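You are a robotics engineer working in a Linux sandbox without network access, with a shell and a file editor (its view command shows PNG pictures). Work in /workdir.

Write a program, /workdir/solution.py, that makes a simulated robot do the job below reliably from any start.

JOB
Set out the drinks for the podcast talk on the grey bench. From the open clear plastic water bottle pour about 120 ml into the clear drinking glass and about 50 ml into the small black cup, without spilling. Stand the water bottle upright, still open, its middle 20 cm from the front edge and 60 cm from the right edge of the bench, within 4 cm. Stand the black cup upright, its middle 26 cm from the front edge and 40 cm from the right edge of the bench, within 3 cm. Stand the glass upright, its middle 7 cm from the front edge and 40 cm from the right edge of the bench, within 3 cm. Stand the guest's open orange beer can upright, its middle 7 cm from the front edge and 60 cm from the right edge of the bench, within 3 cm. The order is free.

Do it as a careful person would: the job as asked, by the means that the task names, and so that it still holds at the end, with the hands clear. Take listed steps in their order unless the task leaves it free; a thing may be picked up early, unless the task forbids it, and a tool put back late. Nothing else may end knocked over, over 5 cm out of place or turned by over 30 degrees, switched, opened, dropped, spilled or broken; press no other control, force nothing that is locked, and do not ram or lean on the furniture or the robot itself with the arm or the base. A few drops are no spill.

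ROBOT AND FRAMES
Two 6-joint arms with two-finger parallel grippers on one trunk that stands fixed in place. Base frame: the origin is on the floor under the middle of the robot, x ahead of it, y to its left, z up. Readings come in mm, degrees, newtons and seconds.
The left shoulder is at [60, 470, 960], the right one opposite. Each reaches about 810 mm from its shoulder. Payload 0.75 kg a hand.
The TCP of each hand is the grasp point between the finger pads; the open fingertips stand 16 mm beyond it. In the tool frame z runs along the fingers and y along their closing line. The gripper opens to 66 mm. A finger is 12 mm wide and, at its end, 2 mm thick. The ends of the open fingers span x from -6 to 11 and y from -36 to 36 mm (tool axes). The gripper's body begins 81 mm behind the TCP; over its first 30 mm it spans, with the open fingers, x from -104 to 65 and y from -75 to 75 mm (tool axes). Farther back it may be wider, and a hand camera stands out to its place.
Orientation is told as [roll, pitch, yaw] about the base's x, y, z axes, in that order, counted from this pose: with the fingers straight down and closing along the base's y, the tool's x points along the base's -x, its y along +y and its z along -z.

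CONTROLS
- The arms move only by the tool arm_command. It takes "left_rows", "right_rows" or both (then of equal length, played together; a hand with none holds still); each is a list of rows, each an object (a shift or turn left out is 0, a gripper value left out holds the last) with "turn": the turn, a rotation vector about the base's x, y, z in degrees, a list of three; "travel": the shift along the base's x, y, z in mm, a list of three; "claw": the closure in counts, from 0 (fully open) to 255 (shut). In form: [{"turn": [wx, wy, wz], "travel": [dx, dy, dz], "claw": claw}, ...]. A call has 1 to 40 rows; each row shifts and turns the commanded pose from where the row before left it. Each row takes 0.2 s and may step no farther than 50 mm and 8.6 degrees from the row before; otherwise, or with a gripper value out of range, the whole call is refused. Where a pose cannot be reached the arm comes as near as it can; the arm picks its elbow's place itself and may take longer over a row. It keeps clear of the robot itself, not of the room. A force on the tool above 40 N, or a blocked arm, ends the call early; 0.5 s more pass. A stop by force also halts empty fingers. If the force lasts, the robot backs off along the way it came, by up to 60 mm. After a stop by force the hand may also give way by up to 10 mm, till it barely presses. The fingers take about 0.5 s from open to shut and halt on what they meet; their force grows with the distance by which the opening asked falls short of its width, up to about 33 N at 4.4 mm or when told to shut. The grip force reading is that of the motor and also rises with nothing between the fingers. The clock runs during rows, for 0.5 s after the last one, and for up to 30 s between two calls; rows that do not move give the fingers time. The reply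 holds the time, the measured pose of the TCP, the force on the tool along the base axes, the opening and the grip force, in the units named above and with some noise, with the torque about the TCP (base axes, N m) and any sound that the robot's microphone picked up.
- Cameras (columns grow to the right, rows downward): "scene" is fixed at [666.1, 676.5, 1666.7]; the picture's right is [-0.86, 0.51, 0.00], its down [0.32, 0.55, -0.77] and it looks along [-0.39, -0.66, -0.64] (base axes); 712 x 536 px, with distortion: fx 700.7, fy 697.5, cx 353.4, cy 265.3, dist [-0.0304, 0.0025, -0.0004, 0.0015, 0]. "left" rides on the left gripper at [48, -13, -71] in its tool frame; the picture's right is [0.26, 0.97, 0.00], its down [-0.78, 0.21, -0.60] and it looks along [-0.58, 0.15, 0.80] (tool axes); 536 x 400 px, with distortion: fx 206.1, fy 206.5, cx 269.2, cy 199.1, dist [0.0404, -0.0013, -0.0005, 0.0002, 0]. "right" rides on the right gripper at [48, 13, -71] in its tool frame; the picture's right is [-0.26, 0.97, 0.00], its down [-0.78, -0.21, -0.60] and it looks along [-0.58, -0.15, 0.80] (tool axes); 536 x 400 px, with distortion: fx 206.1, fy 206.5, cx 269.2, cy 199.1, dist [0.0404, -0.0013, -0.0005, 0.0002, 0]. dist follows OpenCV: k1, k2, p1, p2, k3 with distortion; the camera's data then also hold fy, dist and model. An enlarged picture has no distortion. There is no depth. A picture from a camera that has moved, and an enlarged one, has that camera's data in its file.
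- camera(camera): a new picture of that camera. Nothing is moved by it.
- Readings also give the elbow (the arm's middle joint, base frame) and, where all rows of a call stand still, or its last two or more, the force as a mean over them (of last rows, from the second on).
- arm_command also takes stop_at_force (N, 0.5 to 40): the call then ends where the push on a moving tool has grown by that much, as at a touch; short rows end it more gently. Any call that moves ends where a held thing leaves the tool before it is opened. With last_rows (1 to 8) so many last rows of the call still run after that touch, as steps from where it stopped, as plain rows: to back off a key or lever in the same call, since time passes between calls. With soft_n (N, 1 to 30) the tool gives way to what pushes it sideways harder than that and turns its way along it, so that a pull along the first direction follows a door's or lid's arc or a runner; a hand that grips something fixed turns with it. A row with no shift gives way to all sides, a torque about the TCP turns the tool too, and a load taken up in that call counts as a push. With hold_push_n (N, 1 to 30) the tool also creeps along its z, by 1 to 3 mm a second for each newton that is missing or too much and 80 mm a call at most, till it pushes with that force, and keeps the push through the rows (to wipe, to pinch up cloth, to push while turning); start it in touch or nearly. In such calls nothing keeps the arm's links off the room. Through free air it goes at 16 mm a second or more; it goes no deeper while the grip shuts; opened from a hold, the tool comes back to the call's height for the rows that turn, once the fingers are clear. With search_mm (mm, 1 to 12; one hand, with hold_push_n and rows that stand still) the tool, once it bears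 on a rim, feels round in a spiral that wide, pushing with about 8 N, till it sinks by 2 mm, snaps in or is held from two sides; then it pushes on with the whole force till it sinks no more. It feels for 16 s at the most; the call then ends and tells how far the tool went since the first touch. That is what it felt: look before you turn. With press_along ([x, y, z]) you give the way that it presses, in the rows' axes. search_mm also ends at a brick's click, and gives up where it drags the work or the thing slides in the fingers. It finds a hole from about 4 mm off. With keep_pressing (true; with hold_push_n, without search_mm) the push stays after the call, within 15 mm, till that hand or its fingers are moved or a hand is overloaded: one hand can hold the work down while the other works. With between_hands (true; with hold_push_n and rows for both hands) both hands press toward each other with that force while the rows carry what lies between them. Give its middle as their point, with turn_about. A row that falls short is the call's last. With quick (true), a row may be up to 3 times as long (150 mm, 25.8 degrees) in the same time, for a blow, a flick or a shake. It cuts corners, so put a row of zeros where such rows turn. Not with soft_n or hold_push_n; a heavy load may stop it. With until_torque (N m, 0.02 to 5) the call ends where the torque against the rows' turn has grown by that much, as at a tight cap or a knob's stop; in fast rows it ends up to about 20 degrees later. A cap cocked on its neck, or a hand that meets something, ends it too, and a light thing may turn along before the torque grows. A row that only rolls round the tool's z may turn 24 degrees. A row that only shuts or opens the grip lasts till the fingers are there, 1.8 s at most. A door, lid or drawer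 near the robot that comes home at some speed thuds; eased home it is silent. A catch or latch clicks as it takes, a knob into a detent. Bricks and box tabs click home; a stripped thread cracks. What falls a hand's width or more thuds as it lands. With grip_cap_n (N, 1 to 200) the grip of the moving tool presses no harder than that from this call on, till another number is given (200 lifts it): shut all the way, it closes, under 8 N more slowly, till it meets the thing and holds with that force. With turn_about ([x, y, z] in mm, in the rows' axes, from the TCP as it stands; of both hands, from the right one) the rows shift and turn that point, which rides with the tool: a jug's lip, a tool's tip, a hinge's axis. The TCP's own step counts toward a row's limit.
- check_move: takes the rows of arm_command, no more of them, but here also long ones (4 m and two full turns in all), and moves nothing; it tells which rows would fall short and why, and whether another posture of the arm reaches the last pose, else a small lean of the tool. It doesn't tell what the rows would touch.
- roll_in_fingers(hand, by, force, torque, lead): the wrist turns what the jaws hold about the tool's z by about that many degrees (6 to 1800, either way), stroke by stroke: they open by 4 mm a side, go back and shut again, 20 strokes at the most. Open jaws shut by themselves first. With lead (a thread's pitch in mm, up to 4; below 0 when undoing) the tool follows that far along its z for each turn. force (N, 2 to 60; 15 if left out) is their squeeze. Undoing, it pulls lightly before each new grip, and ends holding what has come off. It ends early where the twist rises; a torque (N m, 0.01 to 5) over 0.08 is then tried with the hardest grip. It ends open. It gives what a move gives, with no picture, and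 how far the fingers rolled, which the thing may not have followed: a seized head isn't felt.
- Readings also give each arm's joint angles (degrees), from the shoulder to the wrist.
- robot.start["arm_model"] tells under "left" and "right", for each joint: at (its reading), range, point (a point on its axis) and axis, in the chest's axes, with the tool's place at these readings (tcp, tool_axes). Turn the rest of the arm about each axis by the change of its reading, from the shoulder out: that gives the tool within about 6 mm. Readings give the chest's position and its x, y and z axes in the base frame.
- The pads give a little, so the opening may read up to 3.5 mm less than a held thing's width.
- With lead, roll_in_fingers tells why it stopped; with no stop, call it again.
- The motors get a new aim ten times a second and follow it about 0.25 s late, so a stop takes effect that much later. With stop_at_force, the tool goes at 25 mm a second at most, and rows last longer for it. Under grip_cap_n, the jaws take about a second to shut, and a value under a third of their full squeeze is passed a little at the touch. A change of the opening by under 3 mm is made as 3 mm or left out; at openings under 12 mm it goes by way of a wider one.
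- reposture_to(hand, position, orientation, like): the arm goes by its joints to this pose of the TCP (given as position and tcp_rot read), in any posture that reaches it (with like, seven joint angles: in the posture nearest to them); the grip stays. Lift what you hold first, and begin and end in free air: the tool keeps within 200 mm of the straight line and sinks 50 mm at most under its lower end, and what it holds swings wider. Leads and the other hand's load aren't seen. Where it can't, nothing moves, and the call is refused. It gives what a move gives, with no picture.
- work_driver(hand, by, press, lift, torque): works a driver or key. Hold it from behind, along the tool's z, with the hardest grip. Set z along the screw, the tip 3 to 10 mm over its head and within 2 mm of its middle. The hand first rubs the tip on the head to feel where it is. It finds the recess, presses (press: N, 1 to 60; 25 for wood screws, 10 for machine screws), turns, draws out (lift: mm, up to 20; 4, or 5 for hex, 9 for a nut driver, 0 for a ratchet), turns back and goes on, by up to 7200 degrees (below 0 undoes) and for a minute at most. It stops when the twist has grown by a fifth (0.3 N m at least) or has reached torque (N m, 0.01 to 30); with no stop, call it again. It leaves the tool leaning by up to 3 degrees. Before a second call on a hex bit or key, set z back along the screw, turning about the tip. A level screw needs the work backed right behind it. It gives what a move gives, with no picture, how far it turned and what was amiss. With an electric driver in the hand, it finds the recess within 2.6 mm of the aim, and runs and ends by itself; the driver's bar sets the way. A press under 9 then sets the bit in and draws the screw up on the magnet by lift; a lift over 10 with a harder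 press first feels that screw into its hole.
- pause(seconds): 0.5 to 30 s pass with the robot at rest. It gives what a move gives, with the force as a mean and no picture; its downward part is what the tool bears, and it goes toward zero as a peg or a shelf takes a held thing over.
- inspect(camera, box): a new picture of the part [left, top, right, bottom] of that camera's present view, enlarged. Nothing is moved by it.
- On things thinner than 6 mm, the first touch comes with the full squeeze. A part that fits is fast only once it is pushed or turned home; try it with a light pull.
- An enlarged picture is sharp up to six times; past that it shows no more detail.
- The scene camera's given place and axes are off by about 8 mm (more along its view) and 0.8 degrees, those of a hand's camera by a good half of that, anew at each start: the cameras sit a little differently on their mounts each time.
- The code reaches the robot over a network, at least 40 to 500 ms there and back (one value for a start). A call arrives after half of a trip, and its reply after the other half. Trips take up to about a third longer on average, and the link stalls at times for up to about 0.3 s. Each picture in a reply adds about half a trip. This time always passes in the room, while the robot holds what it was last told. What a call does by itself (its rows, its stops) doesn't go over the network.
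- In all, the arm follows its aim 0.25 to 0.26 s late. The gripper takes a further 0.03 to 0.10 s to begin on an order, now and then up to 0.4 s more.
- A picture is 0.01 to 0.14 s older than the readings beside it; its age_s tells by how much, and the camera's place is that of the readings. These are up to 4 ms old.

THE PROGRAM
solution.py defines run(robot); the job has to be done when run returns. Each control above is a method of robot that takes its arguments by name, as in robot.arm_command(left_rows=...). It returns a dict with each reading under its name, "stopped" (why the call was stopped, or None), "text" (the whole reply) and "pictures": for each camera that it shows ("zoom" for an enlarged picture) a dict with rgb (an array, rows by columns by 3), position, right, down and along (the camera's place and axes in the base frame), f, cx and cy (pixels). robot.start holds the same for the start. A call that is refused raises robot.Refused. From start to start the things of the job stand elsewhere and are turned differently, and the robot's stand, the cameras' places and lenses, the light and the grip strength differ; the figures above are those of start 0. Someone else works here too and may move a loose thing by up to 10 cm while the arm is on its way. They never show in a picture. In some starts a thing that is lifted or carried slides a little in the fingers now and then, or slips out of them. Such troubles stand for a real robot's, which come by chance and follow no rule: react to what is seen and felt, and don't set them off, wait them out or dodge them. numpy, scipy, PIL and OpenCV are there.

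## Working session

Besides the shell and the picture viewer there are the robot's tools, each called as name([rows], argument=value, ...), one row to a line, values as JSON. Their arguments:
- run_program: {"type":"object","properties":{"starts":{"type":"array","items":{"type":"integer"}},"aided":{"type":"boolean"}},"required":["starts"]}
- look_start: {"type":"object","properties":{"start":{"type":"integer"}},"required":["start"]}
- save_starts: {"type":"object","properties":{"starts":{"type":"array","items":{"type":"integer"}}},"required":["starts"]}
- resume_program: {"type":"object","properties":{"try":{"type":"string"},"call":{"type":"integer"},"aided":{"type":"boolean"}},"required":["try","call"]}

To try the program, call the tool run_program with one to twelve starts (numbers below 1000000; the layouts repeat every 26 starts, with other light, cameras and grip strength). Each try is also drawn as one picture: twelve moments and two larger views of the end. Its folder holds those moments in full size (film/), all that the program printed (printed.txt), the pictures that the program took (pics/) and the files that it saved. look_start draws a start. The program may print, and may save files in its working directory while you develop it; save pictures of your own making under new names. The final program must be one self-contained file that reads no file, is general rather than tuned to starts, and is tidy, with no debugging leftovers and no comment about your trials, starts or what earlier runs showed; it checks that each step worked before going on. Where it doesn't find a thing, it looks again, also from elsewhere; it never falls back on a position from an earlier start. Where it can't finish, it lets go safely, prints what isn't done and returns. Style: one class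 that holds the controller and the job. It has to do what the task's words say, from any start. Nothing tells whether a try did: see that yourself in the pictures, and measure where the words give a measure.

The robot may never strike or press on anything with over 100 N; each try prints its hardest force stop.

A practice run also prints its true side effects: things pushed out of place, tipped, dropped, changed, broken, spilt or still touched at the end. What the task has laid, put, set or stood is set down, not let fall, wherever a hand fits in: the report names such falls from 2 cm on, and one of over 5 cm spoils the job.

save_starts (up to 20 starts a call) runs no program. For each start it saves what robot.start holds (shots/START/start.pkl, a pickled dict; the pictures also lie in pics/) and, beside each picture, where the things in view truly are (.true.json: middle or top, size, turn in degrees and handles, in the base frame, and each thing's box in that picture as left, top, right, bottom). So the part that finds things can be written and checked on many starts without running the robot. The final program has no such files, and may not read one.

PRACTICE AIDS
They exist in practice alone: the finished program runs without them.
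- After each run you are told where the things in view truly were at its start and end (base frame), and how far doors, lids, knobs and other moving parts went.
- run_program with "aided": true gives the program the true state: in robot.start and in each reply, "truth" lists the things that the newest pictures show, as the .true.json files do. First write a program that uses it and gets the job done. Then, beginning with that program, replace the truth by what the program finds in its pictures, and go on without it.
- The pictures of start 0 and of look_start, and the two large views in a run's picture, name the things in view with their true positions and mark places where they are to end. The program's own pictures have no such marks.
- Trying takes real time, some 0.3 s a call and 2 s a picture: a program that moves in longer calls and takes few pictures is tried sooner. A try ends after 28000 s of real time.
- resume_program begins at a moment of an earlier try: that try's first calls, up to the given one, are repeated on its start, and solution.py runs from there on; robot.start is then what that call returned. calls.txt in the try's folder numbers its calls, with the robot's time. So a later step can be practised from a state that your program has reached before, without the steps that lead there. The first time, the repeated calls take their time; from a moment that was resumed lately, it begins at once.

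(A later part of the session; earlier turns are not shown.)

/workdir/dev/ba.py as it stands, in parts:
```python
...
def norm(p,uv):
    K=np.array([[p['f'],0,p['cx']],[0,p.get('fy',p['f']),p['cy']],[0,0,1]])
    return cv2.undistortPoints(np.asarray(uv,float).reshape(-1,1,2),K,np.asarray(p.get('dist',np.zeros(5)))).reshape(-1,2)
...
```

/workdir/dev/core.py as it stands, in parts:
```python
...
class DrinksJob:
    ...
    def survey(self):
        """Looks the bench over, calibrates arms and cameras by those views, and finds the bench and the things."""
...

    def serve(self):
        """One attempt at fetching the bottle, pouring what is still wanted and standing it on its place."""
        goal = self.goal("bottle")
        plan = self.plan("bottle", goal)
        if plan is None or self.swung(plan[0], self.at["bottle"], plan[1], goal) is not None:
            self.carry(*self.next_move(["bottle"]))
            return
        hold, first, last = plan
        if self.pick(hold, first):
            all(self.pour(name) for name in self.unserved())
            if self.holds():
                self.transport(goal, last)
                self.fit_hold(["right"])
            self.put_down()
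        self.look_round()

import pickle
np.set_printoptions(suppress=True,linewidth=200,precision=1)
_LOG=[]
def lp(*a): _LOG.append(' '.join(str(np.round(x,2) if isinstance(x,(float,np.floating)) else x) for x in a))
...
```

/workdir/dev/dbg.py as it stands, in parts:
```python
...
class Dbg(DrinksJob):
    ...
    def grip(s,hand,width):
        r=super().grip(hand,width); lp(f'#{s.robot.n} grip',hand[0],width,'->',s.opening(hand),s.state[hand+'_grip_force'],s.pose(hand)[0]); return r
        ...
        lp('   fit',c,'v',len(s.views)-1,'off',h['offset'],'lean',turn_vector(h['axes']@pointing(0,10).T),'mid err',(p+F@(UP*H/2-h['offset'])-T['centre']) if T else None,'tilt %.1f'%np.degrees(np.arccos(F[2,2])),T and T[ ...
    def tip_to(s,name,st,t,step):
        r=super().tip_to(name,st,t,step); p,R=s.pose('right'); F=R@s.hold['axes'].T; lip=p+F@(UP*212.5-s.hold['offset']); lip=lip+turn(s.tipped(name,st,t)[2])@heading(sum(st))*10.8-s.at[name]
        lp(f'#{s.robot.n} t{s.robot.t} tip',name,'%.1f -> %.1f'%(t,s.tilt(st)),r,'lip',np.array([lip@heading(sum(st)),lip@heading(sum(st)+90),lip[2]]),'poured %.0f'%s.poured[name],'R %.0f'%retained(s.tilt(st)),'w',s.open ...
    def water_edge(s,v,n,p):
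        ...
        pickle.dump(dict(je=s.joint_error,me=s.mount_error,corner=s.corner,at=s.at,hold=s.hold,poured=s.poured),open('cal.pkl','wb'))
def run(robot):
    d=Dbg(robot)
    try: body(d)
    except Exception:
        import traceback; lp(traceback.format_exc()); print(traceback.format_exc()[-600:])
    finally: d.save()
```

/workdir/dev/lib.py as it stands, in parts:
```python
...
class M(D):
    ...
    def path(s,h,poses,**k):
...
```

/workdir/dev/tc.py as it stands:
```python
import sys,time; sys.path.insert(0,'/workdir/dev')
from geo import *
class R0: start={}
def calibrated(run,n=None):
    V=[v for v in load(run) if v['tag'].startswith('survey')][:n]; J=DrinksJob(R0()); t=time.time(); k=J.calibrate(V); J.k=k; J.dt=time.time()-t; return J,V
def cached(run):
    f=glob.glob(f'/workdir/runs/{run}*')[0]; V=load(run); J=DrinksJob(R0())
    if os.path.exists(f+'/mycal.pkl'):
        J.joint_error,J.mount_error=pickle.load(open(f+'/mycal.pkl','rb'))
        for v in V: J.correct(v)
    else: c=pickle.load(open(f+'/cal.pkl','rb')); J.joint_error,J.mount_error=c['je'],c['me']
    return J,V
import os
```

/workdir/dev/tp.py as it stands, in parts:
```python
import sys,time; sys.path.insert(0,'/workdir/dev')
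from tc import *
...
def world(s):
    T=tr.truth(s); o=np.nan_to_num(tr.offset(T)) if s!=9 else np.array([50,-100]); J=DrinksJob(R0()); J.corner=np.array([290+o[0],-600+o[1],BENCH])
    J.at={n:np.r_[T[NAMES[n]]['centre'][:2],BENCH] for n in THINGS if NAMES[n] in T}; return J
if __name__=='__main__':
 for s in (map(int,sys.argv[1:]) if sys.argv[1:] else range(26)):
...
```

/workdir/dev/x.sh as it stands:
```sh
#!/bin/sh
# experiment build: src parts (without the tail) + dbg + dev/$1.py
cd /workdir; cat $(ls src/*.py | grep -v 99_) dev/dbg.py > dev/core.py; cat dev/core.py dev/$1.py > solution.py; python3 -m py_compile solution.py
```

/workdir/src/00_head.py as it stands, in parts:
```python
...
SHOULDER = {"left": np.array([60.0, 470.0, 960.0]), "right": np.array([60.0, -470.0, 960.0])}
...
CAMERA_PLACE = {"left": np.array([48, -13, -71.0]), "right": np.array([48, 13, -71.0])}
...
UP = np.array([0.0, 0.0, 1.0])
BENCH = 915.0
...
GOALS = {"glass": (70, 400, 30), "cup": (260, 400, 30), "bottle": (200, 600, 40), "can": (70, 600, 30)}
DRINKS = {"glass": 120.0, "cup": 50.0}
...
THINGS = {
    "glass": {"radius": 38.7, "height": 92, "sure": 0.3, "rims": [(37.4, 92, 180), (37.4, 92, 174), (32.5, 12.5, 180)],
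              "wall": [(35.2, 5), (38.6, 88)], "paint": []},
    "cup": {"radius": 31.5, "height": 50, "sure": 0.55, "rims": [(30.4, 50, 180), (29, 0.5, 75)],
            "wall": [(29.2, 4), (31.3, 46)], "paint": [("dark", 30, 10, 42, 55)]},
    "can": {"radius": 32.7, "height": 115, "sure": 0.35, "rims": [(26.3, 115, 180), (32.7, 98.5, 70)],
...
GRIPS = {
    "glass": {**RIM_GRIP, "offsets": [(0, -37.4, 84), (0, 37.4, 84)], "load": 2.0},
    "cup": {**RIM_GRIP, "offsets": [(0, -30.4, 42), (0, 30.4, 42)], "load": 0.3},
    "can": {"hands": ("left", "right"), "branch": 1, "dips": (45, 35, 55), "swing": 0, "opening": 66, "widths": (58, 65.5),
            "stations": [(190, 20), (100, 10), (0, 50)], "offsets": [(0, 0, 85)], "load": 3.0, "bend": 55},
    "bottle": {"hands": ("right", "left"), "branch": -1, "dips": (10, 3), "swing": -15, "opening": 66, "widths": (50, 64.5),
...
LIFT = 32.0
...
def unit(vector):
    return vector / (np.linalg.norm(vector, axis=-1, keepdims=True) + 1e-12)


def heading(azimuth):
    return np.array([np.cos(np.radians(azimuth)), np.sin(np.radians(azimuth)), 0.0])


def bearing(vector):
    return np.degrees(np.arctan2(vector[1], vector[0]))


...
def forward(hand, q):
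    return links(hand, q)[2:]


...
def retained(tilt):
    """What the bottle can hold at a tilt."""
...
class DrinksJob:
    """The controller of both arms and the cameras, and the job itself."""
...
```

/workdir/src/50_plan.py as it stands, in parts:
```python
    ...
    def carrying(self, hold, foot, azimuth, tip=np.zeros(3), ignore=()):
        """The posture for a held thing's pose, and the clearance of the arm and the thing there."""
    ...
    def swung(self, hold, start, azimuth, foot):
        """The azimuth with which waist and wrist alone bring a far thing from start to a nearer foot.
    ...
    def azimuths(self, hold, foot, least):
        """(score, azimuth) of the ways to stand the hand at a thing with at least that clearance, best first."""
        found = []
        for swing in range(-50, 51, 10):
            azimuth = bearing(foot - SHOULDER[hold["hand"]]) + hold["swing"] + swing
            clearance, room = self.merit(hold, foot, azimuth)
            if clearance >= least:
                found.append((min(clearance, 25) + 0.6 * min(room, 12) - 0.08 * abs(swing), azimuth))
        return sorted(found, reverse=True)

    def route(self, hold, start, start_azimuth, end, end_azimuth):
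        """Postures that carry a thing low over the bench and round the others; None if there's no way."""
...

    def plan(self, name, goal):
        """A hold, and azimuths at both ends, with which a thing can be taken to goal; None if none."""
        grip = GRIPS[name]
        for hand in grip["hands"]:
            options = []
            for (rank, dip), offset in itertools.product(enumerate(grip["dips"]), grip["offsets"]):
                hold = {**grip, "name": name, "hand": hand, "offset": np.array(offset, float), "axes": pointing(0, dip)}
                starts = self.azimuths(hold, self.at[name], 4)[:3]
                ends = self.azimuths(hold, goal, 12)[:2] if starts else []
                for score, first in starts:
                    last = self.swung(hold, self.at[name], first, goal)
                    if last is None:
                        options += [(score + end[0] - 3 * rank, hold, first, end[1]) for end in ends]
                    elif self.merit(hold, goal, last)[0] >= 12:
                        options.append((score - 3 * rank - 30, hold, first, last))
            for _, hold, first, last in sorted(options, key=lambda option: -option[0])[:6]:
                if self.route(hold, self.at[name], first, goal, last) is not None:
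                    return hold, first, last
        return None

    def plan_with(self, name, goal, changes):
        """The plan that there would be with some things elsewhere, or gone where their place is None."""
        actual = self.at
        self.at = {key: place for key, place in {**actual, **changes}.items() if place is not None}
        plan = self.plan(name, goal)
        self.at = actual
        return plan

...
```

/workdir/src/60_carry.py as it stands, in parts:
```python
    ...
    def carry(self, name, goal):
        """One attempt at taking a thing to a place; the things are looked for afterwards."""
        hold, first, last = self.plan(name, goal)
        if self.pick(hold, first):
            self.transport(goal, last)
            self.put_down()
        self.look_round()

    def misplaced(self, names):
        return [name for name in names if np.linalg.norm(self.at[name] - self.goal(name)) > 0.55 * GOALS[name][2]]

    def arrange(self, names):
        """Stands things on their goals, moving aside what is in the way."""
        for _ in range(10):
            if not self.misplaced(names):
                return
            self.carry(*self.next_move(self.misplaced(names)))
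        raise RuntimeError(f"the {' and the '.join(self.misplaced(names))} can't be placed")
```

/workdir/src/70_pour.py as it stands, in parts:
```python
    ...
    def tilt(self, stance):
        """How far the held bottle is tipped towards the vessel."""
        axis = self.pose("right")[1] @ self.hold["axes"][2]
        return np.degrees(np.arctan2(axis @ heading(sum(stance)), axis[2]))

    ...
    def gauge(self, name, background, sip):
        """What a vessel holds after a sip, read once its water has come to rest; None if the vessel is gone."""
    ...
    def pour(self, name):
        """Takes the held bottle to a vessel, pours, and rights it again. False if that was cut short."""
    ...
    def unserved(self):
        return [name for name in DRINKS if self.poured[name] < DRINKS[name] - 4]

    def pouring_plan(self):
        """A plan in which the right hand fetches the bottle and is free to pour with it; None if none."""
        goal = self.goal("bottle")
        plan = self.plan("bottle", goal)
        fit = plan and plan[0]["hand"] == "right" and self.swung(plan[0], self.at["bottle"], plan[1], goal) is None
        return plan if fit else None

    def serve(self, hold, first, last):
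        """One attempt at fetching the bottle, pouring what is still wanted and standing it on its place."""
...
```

```bash
cd /workdir && cat > dev/ed.py <<'E'
def sub(path, old, new):
    s=open(path).read(); assert s.count(old)==1,(path,old[:50],s.count(old)); open(path,'w').write(s.replace(old,new))
def between(path, start, end, new):
    s=open(path).read(); a=s.index(start); b=s.index(end,a) if end else len(s); open(path,'w').write(s[:a]+new+s[b:])
E
python3 - <<'E'
import sys; sys.path.insert(0,'/workdir/dev'); from ed import *
P='src/50_plan.py'
between(P,'    def plan_with(self',None,'''    def pouring_plan(self, name, goal):
        """Like plan, but only such that the right hand is free to take the thing anywhere on the way."""
        plan = self.plan(name, goal, ["right"])
        return plan if plan and self.swung(plan[0], self.at[name], plan[1], goal) is None else None

    def goal(self, name):
        return self.corner + [*GOALS[name][:2], 0]

    def would_plan(self, planner, name, other, spot):
        """Whether a planner would get a thing to its goal with the other on a spot, or gone if that is None."""
        actual = self.at
        self.at = {key: place for key, place in {**actual, other: spot}.items() if place is not None}
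        plan = planner(name, self.goal(name))
        self.at = actual
        return plan is not None

    def next_move(self, names, planner):
        """The thing to move next, and where to, so that a planner gets one of names to its goal; None if none."""
        for name in names:
            if planner(name, self.goal(name)):
                return name, self.goal(name)
        spots = [self.corner + [x, y, 0] for x in range(60, 331, 45) for y in range(400, 781, 45)]
        for other, name in itertools.product(sorted(THINGS, key=lambda other: other not in names), names):
            if other != name and not self.would_plan(planner, name, other, None):
                continue
            taken = [place for key, place in self.at.items() if key != other] + [self.goal(name)] * (other != name)
            nearest = sorted(spots, key=lambda spot: np.linalg.norm(spot - self.at[other]))
            free = [spot for spot in [self.goal(other)] + nearest if min(np.linalg.norm(spot - place) for place in taken) > 105]
            for spot in free[:25]:
                if self.plan(other, spot) and self.would_plan(planner, name, other, spot):
                    return other, spot
        return None
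''')
sub(P,'''    def plan(self, name, goal):
''','''    def plan(self, name, goal, hands=None):
''')
sub(P,'for hand in grip["hands"]:','for hand in hands or grip["hands"]:')
P='src/60_carry.py'
between(P,'    def arrange(self',None,'''    def arrange(self, names):
        """Stands things on their goals, moving aside what is in the way."""
        for _ in range(10):
            move = self.next_move(self.misplaced(names), self.plan) if self.misplaced(names) else None
            if move is None:
                break
            self.carry(*move)
        if self.misplaced(names):
            raise RuntimeError(f"the {' and the '.join(self.misplaced(names))} can't be placed")
''')
P='src/70_pour.py'
between(P,'    def pouring_plan(self',None,'''    def serve(self):
        """One attempt at fetching the bottle, pouring what is still wanted and standing it on its place."""
        goal = self.goal("bottle")
        for _ in range(5):
            plan = self.pouring_plan("bottle", goal)
            move = None if plan else self.next_move(["bottle"], self.pouring_plan) or self.next_move(["bottle"], self.plan)
            if move is None:
                break
            self.carry(*move)
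        if plan is None:
            raise RuntimeError("there is no clear way to fetch the bottle")
        hold, first, last = plan
        if self.pick(hold, first):
            all(self.pour(name) for name in self.unserved())
            if self.holds():
                self.transport(goal, last)
            self.put_down()
        self.look_round()
''')
open('src/80_job.py','w').write('''
    # ----------------------------------------------------------------- the job

    def work(self):
        """Places the empty vessels, pours into them where they stand, and then places bottle and can."""
        if len(self.at) < len(THINGS):
            self.survey()
        self.look_round()
        for _ in range(5):
            if self.unserved():
                self.arrange(["cup", "glass"])
                self.serve()
        self.arrange(["bottle"])
        self.arrange(list(THINGS))

    def let_go(self):
        """Sets down whatever is held, and lifts both hands clear."""
        try:
            if self.hold is not None:
                self.put_down()
            for hand in SHOULDER if self.corner is not None else ():
                self.look_out(hand)
        except (RuntimeError, self.robot.Refused) as trouble:
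            print(f"While letting go: {trouble}.")

    def undone(self):
        """What is still to do, in words."""
        return ([f"the {name} has {self.poured[name]:.0f} of its {DRINKS[name]:.0f} ml" for name in self.unserved()]
                + [f"the {name} isn't on its place" for name in THINGS if name not in self.at or self.misplaced([name])])

    def run(self):
        for _ in range(4):
            try:
                self.work()
                break
            except (RuntimeError, self.robot.Refused) as trouble:
                print(f"Interrupted: {trouble}.")
                self.let_go()
        if self.undone():
            print(f"Not done: {'; '.join(self.undone())}.")
        else:
            print(f"Done: {self.poured['glass']:.0f} ml in the glass, {self.poured['cup']:.0f} ml in the cup.")
''')
open('src/99_run.py','w').write('''

def run(robot):
    DrinksJob(robot).run()
''')
E
cat > dev/tq.py <<'E'
"""offline planner test on real (n<26) or random layouts, with one thing pushed aside"""
import sys,time,os; sys.path.insert(0,'/workdir/dev')
from tc import *
from tp import world
class Off(DrinksJob):
    out=''
    def look_round(s): pass
    def look_out(s,*a): pass
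    def travel(s,*a): pass
    def dose(s,n,st): s.poured[n]=DRINKS[n]
    def holds(s): return True
    def tip_to(s,*a): return True
    def foot(s): return s.f,s.a
    def pick(s,h,a):
        n=h['name']; s.hold=h; s.f,s.a=s.at.pop(n),a
        s.out+='| %s %s d%d s%+d %d q%d'%(n[:3],h['hand'][0],round(np.degrees(np.arcsin(-h['axes'][2,2]))),np.sign(h['offset'][1]),round(a-bearing(s.f-SHOULDER[h['hand']])),s.carrying(h,s.f+UP*LIFT,a)[0][2])
        if s.poured.get(n): s.out+=' FULL'
        return True
    def transport(s,e,a):
        r=s.route(s.hold,s.f,s.a,e,a)
        if r is None: s.out+=' NOROUTE'; return False
        s.f,s.a=e,a; s.qm=min(q[2] for q in r); return True
    def vantage(s,n,st):
        q=super().vantage(n,st); p,R=forward('left',q); eye=p+R@CAMERA_PLACE['left']-s.at[n]-UP*.8*THINGS[n]['height']
        s.out+=' [%s %d/%d v%d/%d]'%(n[0],round(st[0]-bearing(s.at[n]-SHOULDER['right'])),st[1],np.linalg.norm(eye),round(np.degrees(np.arcsin(unit(eye)[2])))); return q
    def put_down(s):
        n=s.hold['name']; s.out+=' >%s%d q%d '%('' if np.linalg.norm(s.f-s.goal(n))<1 else str((s.f-s.corner)[:2].astype(int)),round(s.a-bearing(s.f-SHOULDER[s.hold['hand']])),s.qm); s.at[n]=s.f+np.r_[s.rng.uniform(-8,8,2),0]; s.hold=None
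BOX={'bottle':(515,625,-65,55),'glass':(435,625,-200,-85),'cup':(315,480,-220,-20),'can':(325,475,95,305)}
OFF=[(0,0)]*4+[(0,-50),(0,-100),(0,-100),(0,-150),(-50,-50),(-50,-50),(-50,-100),(50,-50),(50,-100)]
def make(s):
    rng=np.random.default_rng(s+1000*int(os.environ.get('SEED',0))); J=Off(R0()); J.rng=rng
    if s<26:
        W=world(s); J.corner=W.corner; J.at={n:p+np.r_[rng.uniform(-5,5,2),0] for n,p in W.at.items()}
    else:
        o=OFF[rng.integers(len(OFF))]; J.corner=np.array([290+o[0],-600+o[1],BENCH])
        while True:
            J.at={n:np.array([rng.uniform(*b[:2])+o[0],rng.uniform(*b[2:])+o[1],BENCH]) for n,b in BOX.items()}
            if min(np.linalg.norm(a-b) for a,b in itertools.combinations(J.at.values(),2))>100: break
    if os.environ.get('PUSH'):
        while True:
            n=list(BOX)[rng.integers(4)]; p=J.at[n]+heading(rng.uniform(0,360))*rng.uniform(40,100); r=p-J.corner
            if 40<r[0]<345 and r[1]>365 and not(r[0]>235 and r[1]>780) and min(np.linalg.norm(p-q) for k,q in J.at.items() if k!=n)>100: J.at[n]=p; J.out+='push '+n; break
    return J
if __name__=='__main__':
    for s in eval(sys.argv[1]):
        J=make(s); t=time.time(); start={n:(p-J.corner)[:2].astype(int).tolist() for n,p in J.at.items()}
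        try: J.work()
        except RuntimeError as e: J.out+=' FAIL %s %s'%(e,start)
        print(s,J.corner[:2],J.out,'%.0fs'%(time.time()-t),flush=True)
E
cat > dev/e18.py <<'E'
def body(d):
    d.tag='survey'; d.run()
    print({n:(d.at[n]-d.goal(n))[:2].round() for n in d.at})
E
python3 - <<'E'
import sys; sys.path.insert(0,'/workdir/dev'); from ed import *
P='/workdir/dev/dbg.py'
sub(P,'''def tip_to(s,name,st,t,step):
        r=super().tip_to(name,st,t,step)''','''def tip_to(s,name,st,t):
        r=super().tip_to(name,st,t)''')
sub(P,"'R %.0f'%retained(s.tilt(st))","'R %.0f brink %.0f'%(retained(s.tilt(st)),s.brink)")
E
sh dev/x.sh e18; export OMP_NUM_THREADS=1; (python3 dev/tq.py 'range(0,13)' > /tmp/a.txt &  python3 dev/tq.py 'range(13,26)' > /tmp/b.txt; wait); cat /tmp/a.txt /tmp/b.txt
```

```text
0 [ 290. -600.] | cup r d60 s-1 0 q82 >0 q79 | gla r d60 s+1 0 q65 >0 q65 | bot r d10 s+0 -15 q55 >-55 q55 | bot r d10 s+0 -15 q91 [g 5/75 v259/20] [c -10/75 v259/42] >-15 q82 | can l d45 s+0 0 q134 >0 q90  8s
1 [ 290. -700.] | gla r d60 s-1 0 q63 >0 q63 | cup r d60 s+1 0 q116 >0 q89 | bot r d10 s+0 -15 q88 [g 20/75 v259/20] [c 20/75 v379/42] >-15 q94 | can l d45 s+0 0 q102 >0 q62  7s
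2 [ 240. -700.] | gla r d60 s-1 0 q90 >0 q90 | cup r d60 s+1 -10 q126 >0 q101 | bot r d10 s+0 -15 q109 [g 20/75 v259/20] [c 20/70 v339/42] >-15 q107 | can l d45 s+0 0 q84 >0 q70  10s
3 [ 290. -700.] | cup r d60 s-1 0 q105 >0 q90 | gla r d60 s-1 0 q59 >0 q59 | bot r d10 s+0 -15 q84 [g 20/75 v259/20] [c 20/75 v419/42] >-15 q95 | can l d45 s+0 0 q84 >0 q62  7s
4 [ 290. -600.] | gla r d50 s-1 0 q71 >[330 490]0 q42 | cup r d60 s-1 0 q105 >0 q79 | gla r d40 s-1 0 q57 >10 q57 | bot l d10 s+0 15 q67 >46 q67 | bot r d10 s+0 -15 q89 [g 5/75 v259/20] [c -10/75 v259/42] >-15 q79 | can l d45 s+0 0 q122 >0 q90  9s
5 [ 290. -600.] | gla r d50 s-1 0 q76 >[330 490]0 q42 | cup r d60 s-1 0 q104 >0 q79 | gla r d40 s-1 0 q60 >10 q60 | bot r d10 s+0 -25 q87 [g 5/75 v259/20] [c -10/75 v259/42] >-15 q81 | can l d45 s+0 0 q131 >0 q90  7s
6 [ 240. -650.] | gla r d60 s-1 0 q78 >0 q78 | cup r d60 s-1 40 q102 >0 q97 | bot r d10 s+0 -15 q91 [g 20/75 v259/20] [c 15/75 v259/42] >-15 q97 | can l d45 s+0 0 q117 >0 q84  5s
7 [ 340. -650.] | gla r d60 s-1 0 q62 >[195 490]0 q62 | cup r d60 s-1 0 q107 >0 q71 | gla r d60 s-1 0 q68 >0 q68 | bot r d10 s+0 -25 q67 >-46 q67 | bot r d10 s+0 -15 q90 [g 5/75 v259/20] [c -10/75 v339/42] >-15 q81 | can l d45 s+0 0 q122 >0 q69  9s
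8 [ 290. -600.] | cup r d60 s-1 0 q104 >20 q72 | gla r d60 s-1 0 q95 >0 q95 | bot r d10 s+0 15 q76 [g 5/75 v259/20] [c -10/75 v259/42] >-15 q82 | can l d45 s+0 0 q117 >0 q90  5s
9 [ 340. -700.] | gla r d60 s-1 0 q52 >0 q52 | cup r d60 s+1 -50 q75 >0 q75 | bot r d10 s+0 -15 q86 [g 20/75 v259/20] [c 25/75 v499/42] >-15 q83 | can l d45 s+0 0 q94 >0 q51  5s
10 [ 290. -600.] | gla r d50 s-1 0 q60 >[330 490]0 q42 | cup r d60 s-1 0 q103 >0 q79 | gla r d40 s-1 0 q58 >10 q58 | bot r d10 s+0 -15 q72 [g 5/75 v259/20] [c -10/75 v259/42] >-15 q80 | can l d45 s+0 0 q108 >0 q90  6s
11 [ 240. -650.] | cup r d60 s-1 0 q115 >0 q97 | gla r d60 s-1 0 q91 >0 q91 | bot r d10 s+0 -15 q105 [g 20/75 v259/20] [c 15/70 v259/42] >-15 q98 | can l d45 s+0 0 q119 >0 q84  4s
12 [ 290. -700.] | gla r d60 s+1 0 q63 >0 q63 | cup r d60 s-1 40 q98 >0 q90 | bot r d10 s+0 -15 q95 [g 20/75 v259/20] [c 20/75 v379/42] >-15 q95 | can l d45 s+0 0 q103 >0 q62  4s
13 [ 240. -650.] | cup r d60 s-1 -10 q107 >0 q97 | gla r d60 s-1 0 q100 >0 q100 | bot r d10 s+0 -15 q95 [g 20/75 v259/20] [c 15/70 v259/42] >-15 q97 | can l d45 s+0 0 q133 >0 q84  5s
14 [ 240. -650.] | cup r d60 s-1 0 q118 >0 q97 | gla r d60 s-1 0 q65 >0 q65 | bot r d10 s+0 -15 q94 [g 20/75 v259/20] [c 15/75 v259/42] >-15 q99 | can l d45 s+0 0 q115 >0 q84  4s
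15 [ 290. -750.] | gla r d60 s-1 0 q82 >[150 580]0 q82 | cup r d60 s-1 0 q122 >0 q94 | gla r d60 s-1 0 q92 >0 q92 | bot r d10 s+0 -25 q106 [g 20/75 v259/20] [c 20/75 v419/39] >-15 q97 | can l d45 s+0 0 q89 >0 q39  8s
16 [ 240. -650.] | gla r d60 s-1 0 q102 >0 q102 | cup r d60 s+1 -30 q108 >0 q96 | bot r d10 s+0 -25 q101 [g 20/75 v259/20] [c 15/75 v259/42] >-15 q100 | can l d45 s+0 0 q125 >0 q84  6s
17 [ 290. -650.] | cup r d60 s-1 0 q110 >0 q85 | gla r d60 s-1 0 q64 >0 q64 | bot r d10 s+0 -15 q87 [g 20/75 v259/20] [c 15/75 v299/42] >-15 q92 | can l d45 s+0 0 q106 >0 q77  6s
18 [ 240. -650.] | cup r d60 s-1 0 q119 >0 q97 | gla r d60 s-1 -30 q63 >0 q63 | bot r d10 s+0 -15 q87 [g 20/75 v259/20] [c 15/75 v259/42] >-15 q100 | can l d45 s+0 0 q129 >0 q84  6s
19 [ 340. -650.] | gla r d60 s-1 0 q76 >[195 490]0 q69 | cup r d60 s-1 0 q115 >0 q71 | gla r d60 s-1 0 q69 >0 q69 | bot r d10 s+0 -25 q61 >-51 q61 | bot r d10 s+0 -15 q89 [g 5/75 v259/20] [c -10/75 v379/42] >-15 q78 | can l d45 s+0 0 q109 >0 q69  12s
20 [ 240. -650.] | gla r d60 s+1 0 q84 >[330 490]0 q58 | cup r d60 s-1 0 q122 >0 q97 | gla r d60 s+1 0 q57 >0 q57 | bot r d10 s+0 -15 q98 [g 20/75 v259/20] [c 15/75 v259/42] >-15 q99 | can l d45 s+0 0 q120 >0 q84  7s
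21 [ 240. -650.] | cup r d60 s-1 0 q127 >0 q97 | gla r d60 s-1 0 q71 >0 q71 | bot r d10 s+0 -15 q101 [g 20/75 v259/20] [c 15/70 v259/42] >-15 q98 | can l d45 s+0 0 q127 >0 q84  5s
22 [ 240. -700.] | gla r d60 s-1 0 q98 >0 q98 | cup r d60 s-1 0 q117 >0 q100 | bot r d10 s+0 -15 q92 [g 20/75 v259/20] [c 20/70 v339/42] >-15 q107 | can l d45 s+0 0 q103 >0 q70  5s
23 [ 290. -600.] | cup r d60 s-1 0 q119 >0 q79 | gla r d60 s-1 0 q55 >0 q55 | bot r d10 s+0 -15 q75 [g 5/75 v259/20] [c -10/75 v259/42] >-15 q83 | can l d45 s+0 0 q125 >0 q90  4s
24 [ 290. -600.] | gla r d60 s-1 0 q65 >0 q65 | cup r d60 s+1 -20 q96 >0 q70 | bot r d10 s+0 15 q56 >54 q56 | bot r d10 s+0 -25 q86 [g 5/75 v259/20] [c -10/75 v259/42] >-15 q80 | can l d45 s+0 0 q109 >0 q90  5s
25 [ 290. -600.] | gla r d60 s-1 0 q66 >0 q66 | cup r d60 s+1 0 q99 >0 q75 | bot r d10 s+0 -25 q65 >-48 q65 | bot r d10 s+0 -15 q90 [g 5/75 v259/20] [c -10/75 v259/42] >-15 q82 | can l d45 s+0 0 q99 >0 q90  5s
```

```bash
cd /workdir && python3 - <<'E'
import sys; sys.path.insert(0,'/workdir/dev'); from ed import *
P='src/50_plan.py'
sub(P,'''                found.append((min(clearance, 25) + 0.6 * min(room, 12) - 0.08 * abs(swing), azimuth))''',
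'''                stretch = max(hold["bend"] - self.carrying(hold, foot, azimuth)[0][2], 0)
                found.append((min(clearance, 25) + 0.6 * min(room, 12) - 0.08 * abs(swing) - 0.5 * stretch, azimuth))''')
sub(P,'''        for other, name in itertools.product(sorted(THINGS, key=lambda other: other not in names), names):''',
'''        others = sorted(THINGS, key=lambda other: (other not in names, GRIPS[other]["load"]))
        for other, name in itertools.product(others, names):''')
E
sh dev/x.sh e18; export OMP_NUM_THREADS=1; (python3 dev/tq.py '[4,5,7,9,10,15,19,20]+list(range(26,56))' > /tmp/a.txt &  PUSH=1 python3 dev/tq.py 'range(56,90)' > /tmp/b.txt; wait); head -8 /tmp/a.txt; grep -E "FAIL|FULL|NOROUTE" /tmp/a.txt /tmp/b.txt; wc -l /tmp/a.txt /tmp/b.txt
```

```text
Still running in the background as job /tmp/bash_jobs.1000/d33755664fbc (pid 5413).
```

```bash
cd /workdir; sleep 100; head -8 /tmp/a.txt; grep -E "FAIL|FULL|NOROUTE" /tmp/a.txt /tmp/b.txt; wc -l /tmp/a.txt /tmp/b.txt; awk '{print $NF}' /tmp/a.txt /tmp/b.txt | tr '\n' ' '
```

```text
4 [ 290. -600.] | cup r d60 s-1 0 q105 >[150 490]0 q89 | gla r d60 s-1 0 q57 >0 q57 | cup r d60 s+1 -50 q66 >0 q66 | bot l d10 s+0 15 q67 >46 q67 | bot r d10 s+0 -15 q89 [g 5/75 v259/20] [c -10/75 v259/42] >-15 q80 | can l d45 s+0 0 q122 >0 q90  45s
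5 [ 290. -600.] | cup r d60 s-1 0 q104 >[150 490]0 q89 | gla r d60 s-1 0 q63 >0 q63 | cup r d60 s+1 -40 q74 >0 q74 | bot r d10 s+0 -25 q87 [g 5/75 v259/20] [c -10/75 v259/42] >-15 q82 | can l d45 s+0 0 q131 >0 q90  42s
7 [ 340. -650.] | cup r d60 s-1 0 q107 >[150 490]0 q87 | gla r d60 s-1 0 q62 >0 q62 | cup r d60 s+1 -10 q84 >0 q71 | bot r d10 s+0 -15 q73 [g 5/75 v259/20] [c -10/75 v339/42] >-15 q81 | can l d45 s+0 0 q122 >0 q69  33s
9 [ 340. -700.] | gla r d60 s-1 0 q52 >0 q52 | cup r d60 s+1 -50 q75 >0 q75 | bot r d10 s+0 -15 q86 [g 20/75 v259/20] [c 25/75 v499/42] >-15 q83 | can l d45 s+0 0 q94 >0 q51  5s
10 [ 290. -600.] | cup r d60 s-1 0 q103 >[150 490]0 q89 | gla r d50 s-1 0 q60 >0 q60 | cup r d60 s+1 -40 q73 >0 q70 | bot r d10 s+0 -15 q72 [g 5/75 v259/20] [c -10/75 v259/42] >-15 q83 | can l d45 s+0 0 q108 >0 q90  32s
15 [ 290. -750.] | cup r d60 s-1 0 q122 >[150 490]0 q110 | gla r d60 s-1 0 q82 >0 q82 | cup r d60 s+1 -30 q102 >0 q94 | bot r d10 s+0 -25 q106 [g 20/75 v259/20] [c 20/75 v499/42] >-15 q101 | can l d35 s+0 10 q97 >0 q57  39s
19 [ 340. -650.] | cup r d60 s-1 0 q115 >[ 60 535]0 q97 | gla r d60 s-1 0 q76 >0 q76 | cup r d60 s+1 0 q96 >0 q68 | bot r d10 s+0 -25 q61 >-51 q61 | bot r d10 s+0 -15 q89 [g 5/75 v259/20] [c -10/75 v339/42] >-15 q83 | can l d45 s+0 0 q109 >0 q69  44s
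20 [ 240. -650.] | cup r d60 s-1 0 q122 >[ 60 535]0 q111 | gla r d60 s-1 0 q84 >0 q84 | cup r d60 s+1 0 q111 >0 q93 | bot r d10 s+0 -15 q98 [g 20/75 v259/20] [c 15/75 v259/42] >-15 q99 | can l d45 s+0 0 q120 >0 q84  40s
/tmp/a.txt:27 [ 290. -600.] | gla r d60 s-1 0 q67 >0 q67 | cup r d60 s-1 30 q92 >0 q79 | bot r d3 s+0 -15 q74 FAIL there is no room to pour into the glass {'bottle': [254, 629], 'glass': [230, 474], 'cup': [172, 385], 'can': [86, 856]} 3s
/tmp/a.txt:34 [ 290. -600.] | gla r d60 s-1 0 q59 >0 q59 | cup r d60 s-1 0 q74 >0 q70 | bot r d3 s+0 15 q72 FAIL there is no room to pour into the glass {'bottle': [320, 564], 'glass': [268, 455], 'cup': [155, 556], 'can': [169, 804]} 4s
/tmp/a.txt:39 [ 340. -700.] | cup r d60 s-1 0 q118 >[150 490]0 q94 | gla r d60 s-1 0 q63 >0 q63 | cup r d60 s+1 -10 q90 >0 q76 | bot r d3 s+0 -15 q72 FAIL there is no room to pour into the glass {'bottle': [298, 626], 'glass': [270, 424], 'cup': [63, 424], 'can': [107, 813]} 31s
/tmp/b.txt:71 [ 340. -700.] push bottle| gla r d60 s-1 0 q65 >0 q65 | cup r d60 s+1 0 q117 >0 q75 | bot r d3 s+0 -5 q72 FAIL there is no room to pour into the glass {'bottle': [251, 699], 'glass': [265, 423], 'cup': [32, 484], 'can': [65, 819]} 6s
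   38 /tmp/a.txt
   34 /tmp/b.txt
   72 total
45s 42s 33s 5s 32s 39s 44s 40s 5s 3s 5s 29s 48s 41s 7s 6s 4s 7s 5s 5s 5s 31s 4s 5s 5s 42s 4s 4s 6s 6s 6s 6s 36s 5s 6s 6s 5s 31s 5s 40s 39s 35s 4s 5s 4s 35s 7s 7s 39s 30s 5s 28s 61s 6s 8s 7s 43s 6s 6s 8s 36s 5s 4s 5s 5s 5s 4s 5s 5s 5s 29s 4s 
```

```bash
cd /workdir && python3 - <<'E'
import sys; sys.path.insert(0,'/workdir/dev'); from ed import *
P='src/50_plan.py'
sub(P,'''        others = sorted(THINGS, key=lambda other: (other not in names, GRIPS[other]["load"]))
        for other, name in itertools.product(others, names):''',
'''        pairs = sorted(itertools.product(THINGS, names),
                       key=lambda pair: (pair[0] not in names, pair[0] == pair[1], GRIPS[pair[0]]["load"]))
        for other, name in pairs:''')
sub(P,'def plan(self, name, goal, hands=None):','def plan(self, name, goal, **limits):')
sub(P,'''        grip = GRIPS[name]
        for hand in hands or grip["hands"]:''','''        grip = {**GRIPS[name], **limits}
        for hand in grip["hands"]:''')
sub(P,'''"""Like plan, but only such that the right hand is free to take the thing anywhere on the way."""
        plan = self.plan(name, goal, ["right"])''','''"""Like plan, but with a hold that is good for pouring, and an elbow free to draw the thing in."""
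        plan = self.plan(name, goal, hands=["right"], dips=GRIPS[name]["dips"][:1])''')
E
sh dev/x.sh e18; export OMP_NUM_THREADS=1; (python3 dev/tq.py '[4,27,34,39]+list(range(100,125))' > /tmp/a.txt &  PUSH=1 python3 dev/tq.py '[71]+list(range(130,155))' > /tmp/b.txt; wait); head -4 /tmp/a.txt; grep -E "FAIL|FULL|NOROUTE" /tmp/a.txt /tmp/b.txt; awk '{print $NF}' /tmp/a.txt /tmp/b.txt | tr '\n' ' '
```

```text
4 [ 290. -600.] | cup r d60 s-1 0 q105 >[150 490]0 q89 | gla r d60 s-1 0 q57 >0 q57 | cup r d60 s+1 -50 q66 >0 q66 | bot l d10 s+0 15 q67 >46 q67 | bot r d10 s+0 -15 q89 [g 5/75 v259/20] [c -10/75 v259/42] >-15 q80 | can l d45 s+0 0 q122 >0 q90  8s
27 [ 290. -600.] | gla r d60 s-1 0 q67 >0 q67 | cup r d60 s-1 30 q92 >0 q79 | bot r d3 s+0 -15 q74 >-15 q74 | bot r d10 s+0 -15 q92 [g 5/75 v259/20] [c -10/75 v259/42] >-15 q84 | can l d45 s+0 0 q127 >0 q90  5s
34 [ 290. -600.] | gla r d60 s-1 0 q59 >0 q59 | cup r d60 s-1 0 q74 >0 q70 | bot r d3 s+0 15 q72 >-15 q72 | bot r d10 s+0 -15 q90 [g 5/75 v259/20] [c -10/75 v259/42] >-15 q79 | can l d45 s+0 0 q108 >0 q90  5s
39 [ 340. -700.] | cup r d60 s-1 0 q118 >[150 490]0 q94 | gla r d60 s-1 0 q63 >0 q63 | cup r d60 s+1 -10 q90 >0 q76 | bot r d3 s+0 -15 q72 >-15 q72 | bot r d10 s+0 -15 q98 [g 20/75 v259/20] [c 25/75 v459/42] >-15 q84 | can l d45 s+0 0 q98 >0 q51  7s
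8s 5s 5s 7s 5s 5s 4s 6s 6s 6s 4s 7s 9s 4s 4s 5s 6s 11s 5s 6s 5s 5s 6s 6s 6s 5s 5s 6s 5s 6s 4s 4s 4s 4s 5s 5s 5s 4s 4s 4s 5s 5s 4s 5s 5s 9s 5s 6s 8s 8s 6s 12s 5s 5s 5s 
```

```bash
cd /workdir
cat > dev/rep.py <<'E'
"""short report of dbg runs"""
import sys,glob,re
for f in sorted(glob.glob(f'/workdir/runs/{sys.argv[1]}*/log.txt')):
    print('=====',f.split('/')[-2]); L=open(f).read().split('\n'); out=''
    for i,l in enumerate(L):
        if l.startswith(('STOPPED','TEXT','Trace')): out+='\n  !! '+l[:170]+'\n'
        elif l.startswith('calib'): out+=l[:10]+' '
        elif l.startswith('PICK '): out+='\n'+re.sub(r'\s+',' ',l)[5:]+' '
        elif l.startswith(('PICKED','TRANSP')): out+=l.split()[0][0]+l.split()[1][0]+' '
        elif ' grip ' in l and ' 0 ->' in l: out+='w'+l.split()[5]+' '
        elif l.startswith('   truth'): out+='t'+l.split('tilt ')[1].split()[0]+' '
        elif l.startswith('PUT'):
            m=re.findall(r'-?\d+\.?\d*',l); t=re.findall(r'-?\d+\.?\d*',L[i+1]); out+='PUT(%+.0f,%+.0f) '%(float(t[0])-float(m[0]),float(t[1])-float(m[1]))
        elif l.startswith('POUR'): out+='\n  '+l.split()[1]+': '
        elif ' tip ' in l and 'water' not in l:
            if i+1<len(L) and i+2<len(L) and ' tip ' in L[i+1]: out+=' | '+l.split('-> ')[1].split()[0]+':'
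        elif l.startswith('   water'): p=l.split(); out+=' %s(%s)'%(p[-1],p[6].lstrip('0')[:4])
    print(out)
E
```

```text
(no output)
```

run_program(starts=[56,67,50], aided=true)

```text
start 56: the program ran to its end; ended at 470 s after 319 calls; force stops 1, the hardest at 40 N; side effects: none; picture: runs/033_start56/film.png
truly, at the start (base frame, mm): water bottle middle [622.0, 48.0, 1021.0], turned -151.0 degrees; glass middle [569.0, -159.0, 961.0], turned 9.0 degrees; mixing cup middle [402.0, -166.0, 940.0], turned 85.0 degrees; open beer can middle [408.0, 256.0, 972.0], turned 44.0 degrees; face towel middle [521.0, -426.0, 918.0], its own corners [[366.0, -267.0, 918.0], [363.0, -570.0, 921.0], [667.0, -578.0, 918.0], [669.0, -276.0, 918.0]], 100% lying open; green spray bottle trigger middle [678.0, 524.0, 1105.0], turned to -0.0 degrees (shut 0.0, open 20.0); green spray bottle middle [647.0, 513.0, 1032.0], turned -160.0 degrees; hair dryer middle [667.0, 318.0, 942.0], turned -90.0 degrees
truly, at the end (base frame, mm): water bottle middle [485.0, 3.0, 1021.0], turned -131.0 degrees; glass middle [358.0, -195.0, 961.0], turned 20.0 degrees; mixing cup middle [547.0, -200.0, 940.0], turned 61.0 degrees; open beer can middle [362.0, 1.0, 972.0], turned 19.0 degrees; lid middle [550.0, 130.0, 921.0], turned -90.0 degrees; face towel middle [521.0, -426.0, 918.0], its own corners [[366.0, -267.0, 918.0], [363.0, -570.0, 921.0], [667.0, -578.0, 918.0], [669.0, -276.0, 918.0]], 100% lying open
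truly, parts that move: green spray bottle trigger turns from 0 (shut) to 20 (open) degrees: -0 at the start, -0 to -0 on the way, -0 at the end; towel warmer door turns from 0 (shut) to 88 (open) degrees: -0 at the start, -0 to -0 on the way, -0 at the end; UV steriliser power key slides from 0 (shut) to 2 (open) mm: -0 at the start, -0 to -0 on the way, -0 at the end; UV steriliser door turns from 0 (shut) to 88 (open) degrees: -0 at the start, -0 to -0 on the way, -0 at the end; towel warmer power key slides from 0 (shut) to 2 (open) mm: -0 at the start, -0 to -0 on the way, -0 at the end; hair dryer switch slides from 0 (shut) to 12 (open) mm: 0 at the start, 0 to 0 on the way, 0 at the end; stock cabinet top drawer slides from 0 (shut) to 430 (open) mm: 0 at the start, 0 to 0 on the way, 0 at the end
Done: 120 ml in the glass, 47 ml in the cup.
{'glass': array([-1.,  3.]), 'cup': array([-3., -3.]), 'bottle': array([-4., -0.]), 'can': array([ 2., -2.])}

start 67: the program ran to its end; ended at 480 s after 294 calls; force stops 0; side effects: none; picture: runs/033_start67/film.png
truly, at the start (base frame, mm): water bottle middle [556.0, -214.0, 1021.0], turned 42.0 degrees; glass middle [568.0, -346.0, 961.0], turned 156.0 degrees; mixing cup middle [386.0, -278.0, 940.0], turned -175.0 degrees; open beer can middle [472.0, 94.0, 972.0], turned 133.0 degrees; foam windscreen middle [650.0, 645.0, 1126.0], turned -90.0 degrees; green spray bottle trigger middle [678.0, 374.0, 1105.0], turned to -0.0 degrees (shut 0.0, open 20.0); green spray bottle middle [648.0, 363.0, 1032.0], turned -160.0 degrees; desk microphone middle [650.0, 645.0, 1022.0], turned -90.0 degrees; cutting comb middle [665.0, 500.0, 917.0], turned 0.0 degrees
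truly, at the end (base frame, mm): water bottle middle [485.0, -156.0, 1021.0], turned 40.0 degrees; glass middle [366.0, -351.0, 961.0], turned 165.0 degrees; mixing cup middle [552.0, -349.0, 940.0], turned -160.0 degrees; open beer can middle [358.0, -154.0, 972.0], turned 101.0 degrees
truly, parts that move: green spray bottle trigger turns from 0 (shut) to 20 (open) degrees: -0 at the start, -0 to -0 on the way, -0 at the end; towel warmer door turns from 0 (shut) to 88 (open) degrees: -0 at the start, -0 to -0 on the way, -0 at the end; UV steriliser door turns from 0 (shut) to 88 (open) degrees: -0 at the start, -0 to -0 on the way, -0 at the end; UV steriliser power key slides from 0 (shut) to 2 (open) mm: -0 at the start, -0 to -0 on the way, -0 at the end; hair dryer switch slides from 0 (shut) to 12 (open) mm: 0 at the start, 0 to 0 on the way, 0 at the end; stock cabinet top drawer slides from 0 (shut) to 430 (open) mm: 0 at the start, 0 to 0 on the way, 0 at the end; towel warmer power key slides from 0 (shut) to 2 (open) mm: -0 at the start, -0 to -0 on the way, -0 at the end
Done: 118 ml in the glass, 50 ml in the cup.
{'glass': array([ 7., -2.]), 'cup': array([ 3., -0.]), 'bottle': array([-4., -6.]), 'can': array([-1., -5.])}

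start 50: the program ran to its end; ended at 463 s after 309 calls; force stops 2, the hardest at 40 N; side effects: none; picture: runs/033_start50/film.png
truly, at the start (base frame, mm): water bottle middle [574.0, 52.0, 1021.0], turned -153.0 degrees; glass middle [538.0, -137.0, 961.0], turned -165.0 degrees; mixing cup middle [379.0, -120.0, 940.0], turned 64.0 degrees; open beer can middle [369.0, 106.0, 972.0], turned 115.0 degrees; face towel middle [521.0, -426.0, 918.0], its own corners [[366.0, -267.0, 918.0], [363.0, -570.0, 921.0], [667.0, -578.0, 918.0], [669.0, -276.0, 918.0]], 100% lying open; green spray bottle trigger middle [678.0, 524.0, 1105.0], turned to -0.0 degrees (shut 0.0, open 20.0); green spray bottle middle [647.0, 513.0, 1032.0], turned -160.0 degrees; hair dryer middle [667.0, 318.0, 942.0], turned -90.0 degrees
truly, at the end (base frame, mm): water bottle middle [489.0, 1.0, 1021.0], turned -110.0 degrees; glass middle [365.0, -198.0, 961.0], turned -152.0 degrees; mixing cup middle [549.0, -199.0, 940.0], turned 78.0 degrees; open beer can middle [360.0, -2.0, 972.0], turned 107.0 degrees; lid middle [550.0, 130.0, 921.0], turned -90.0 degrees; face towel middle [521.0, -426.0, 918.0], its own corners [[366.0, -267.0, 918.0], [363.0, -570.0, 921.0], [667.0, -578.0, 918.0], [669.0, -276.0, 918.0]], 100% lying open
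truly, parts that move: green spray bottle trigger turns from 0 (shut) to 20 (open) degrees: -0 at the start, -0 to -0 on the way, -0 at the end; towel warmer door turns from 0 (shut) to 88 (open) degrees: -0 at the start, -0 to -0 on the way, -0 at the end; UV steriliser power key slides from 0 (shut) to 2 (open) mm: -0 at the start, -0 to -0 on the way, -0 at the end; UV steriliser door turns from 0 (shut) to 88 (open) degrees: -0 at the start, -0 to -0 on the way, -0 at the end; towel warmer power key slides from 0 (shut) to 2 (open) mm: -0 at the start, -0 to -0 on the way, -0 at the end; hair dryer switch slides from 0 (shut) to 12 (open) mm: 0 at the start, 0 to 0 on the way, 0 at the end; stock cabinet top drawer slides from 0 (shut) to 430 (open) mm: 0 at the start, 0 to 0 on the way, 0 at the end
Done: 118 ml in the glass, 47 ml in the cup.
{'glass': array([4., 3.]), 'cup': array([-2.,  2.]), 'bottle': array([-0.,  1.]), 'can': array([-1., -1.])}
```

```bash
cd /workdir && python3 dev/rep.py 033
```

```text
===== 033_start50
calib 1072 
glass [ 0. -37.4 84. ] dip 60.0 az 35.08 w5.7 PT t4 TT t4 PUT(+4,+0) t0 
cup [ 0. 30.4 42. ] dip 60.0 az 17.78 w5.3 PT t4 TT t4 PUT(-0,+1) t0 
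bottle [ 3. 0. 90.] dip 10.0 az 60.47 w58.7 PT t1 
  !! STOPPED 106 stopped in row 3 (right hand): the force on the tool passed its limit at 40 N (the readings are from after the stop); the commanded pose is now the measured o
TF t2 
  !! STOPPED 108 stopped in row 3 (right hand): the force on the tool passed its limit at 40 N (the readings are from after the stop); the commanded pose is now the measured o
PUT(+4,+4) t0 
bottle [ 3. 0. 90.] dip 10.0 az 60.83 w61.2 PT t1 TT t0 PUT(+1,+10) t0 
bottle [ 3. 0. 90.] dip 10.0 az 33.22 w60.5 PT t2 TT t0 
  glass:  41(.006) | 67.0: 47(.005) | 75.2: 205(.004) | 79.5: 39(.003) | 82.6: 205(.006) | 84.4: 37(.035) 36(.029) | 85.6: 57(.035) 56(.039) | 87.1: 86(.047) 86(.049) | 88.1: 112(.049) 111(.052) | 87.8: 119(.043) 118(.052)TT t1 
  cup:  5(.925) | 88.1: 13(1.05) 14(1.04) | 89.6: 28(1.03) 29(.991) | 90.3: 48(1.03) 47(1.03)TT t1 PUT(-0,+0) t0 
can [ 0. 0. 85.] dip 45.0 az -49.52 w64.2 PT t1 TT t0 PUT(+1,-2) t0 
===== 033_start56
calib 1115 
cup [ 0. -30.4 42. ] dip 60.0 az 41.33 w0.0 PUT(+72,+9) t0 PF t0 
glass [ 0. -37.4 84. ] dip 60.0 az 31.39 w3.6 PT t1 TT t1 PUT(-4,+1) t0 
cup [ 0. -30.4 42. ] dip 60.0 az 56.82 w4.8 PT t6 TT t6 PUT(-6,-2) t0 
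bottle [ 3. 0. 90.] dip 10.0 az -21.79 w58.8 PT t1 
  !! STOPPED 125 stopped in row 9 (left hand): the force on the tool passed its limit at 40 N (the readings are from after the stop); the commanded pose is now the measured on
TF t1 PUT(+6,-1) t0 
bottle [ 3. 0. 90.] dip 10.0 az 31.42 w58.8 PT t0 TT t0 
  glass:  37(.002) | 66.9: 32(.004) | 75.6: 41(.002) | 78.7: 7(.036) 7(.035) | 80.7: 43(.027) 43(.024) | 81.8: 59(.025) 61(.022) | 83.6: 92(.040) 92(.040) | 84.1: 111(.035) 111(.036) | 83.4: 112(.036) 112(.041) | 83.9: 118(.034) 122(.038) 119(.033) 122(.040)TT t1 
  cup:  2(.929) | 84.2: 2(.862) | 85.7: 26(.900) 26(.909) | 87.7: 38(.901) 38(.894) | 87.5: 46(.966) 48(.935)TT t3 PUT(-7,+1) t0 
can [ 0. 0. 85.] dip 45.0 az -31.42 w62.7 PT t2 TT t0 PUT(-1,+1) t0 
===== 033_start67
calib 1076 
cup [ 0. -30.4 42. ] dip 60.0 az 30.43 w4.5 PT t4 TT t4 PUT(+6,+1) t0 
glass [ 0. -37.4 84. ] dip 60.0 az 13.44 w5.3 PT t3 TT t3 PUT(+11,+0) t0 
cup [ 0. 30.4 42. ] dip 60.0 az -1.27 w5.3 PT t1 TT t1 PUT(+4,+3) t0 
bottle [ 3. 0. 90.] dip 10.0 az 12.29 w58.0 PT t1 TT t1 
  glass:  33(.012) | 66.4: 33(.005) | 75.2: 141(.004) | 78.8: 33(.007) | 81.2: 12(.026) 12(.022) | 83.2: 50(.061) 50(.057) | 84.6: 78(.062) 78(.058) | 85.9: 104(.062) 104(.059) | 84.4: 118(.063) 119(.070)TT t4 
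  cup:  40(.005) | 84.4: 32(.007) | 85.1: 109(.002) | 86.6: 20(.957) 19(.957) | 88.4: 41(.912) 41(.974) | 88.4: 50(.973) 50(.982)TT t2 PUT(-2,-6) t0 
can [ 0. 0. 85.] dip 35.0 az -32.72 w64.4 PT t1 TT t0 PUT(+2,-2) t0 
```

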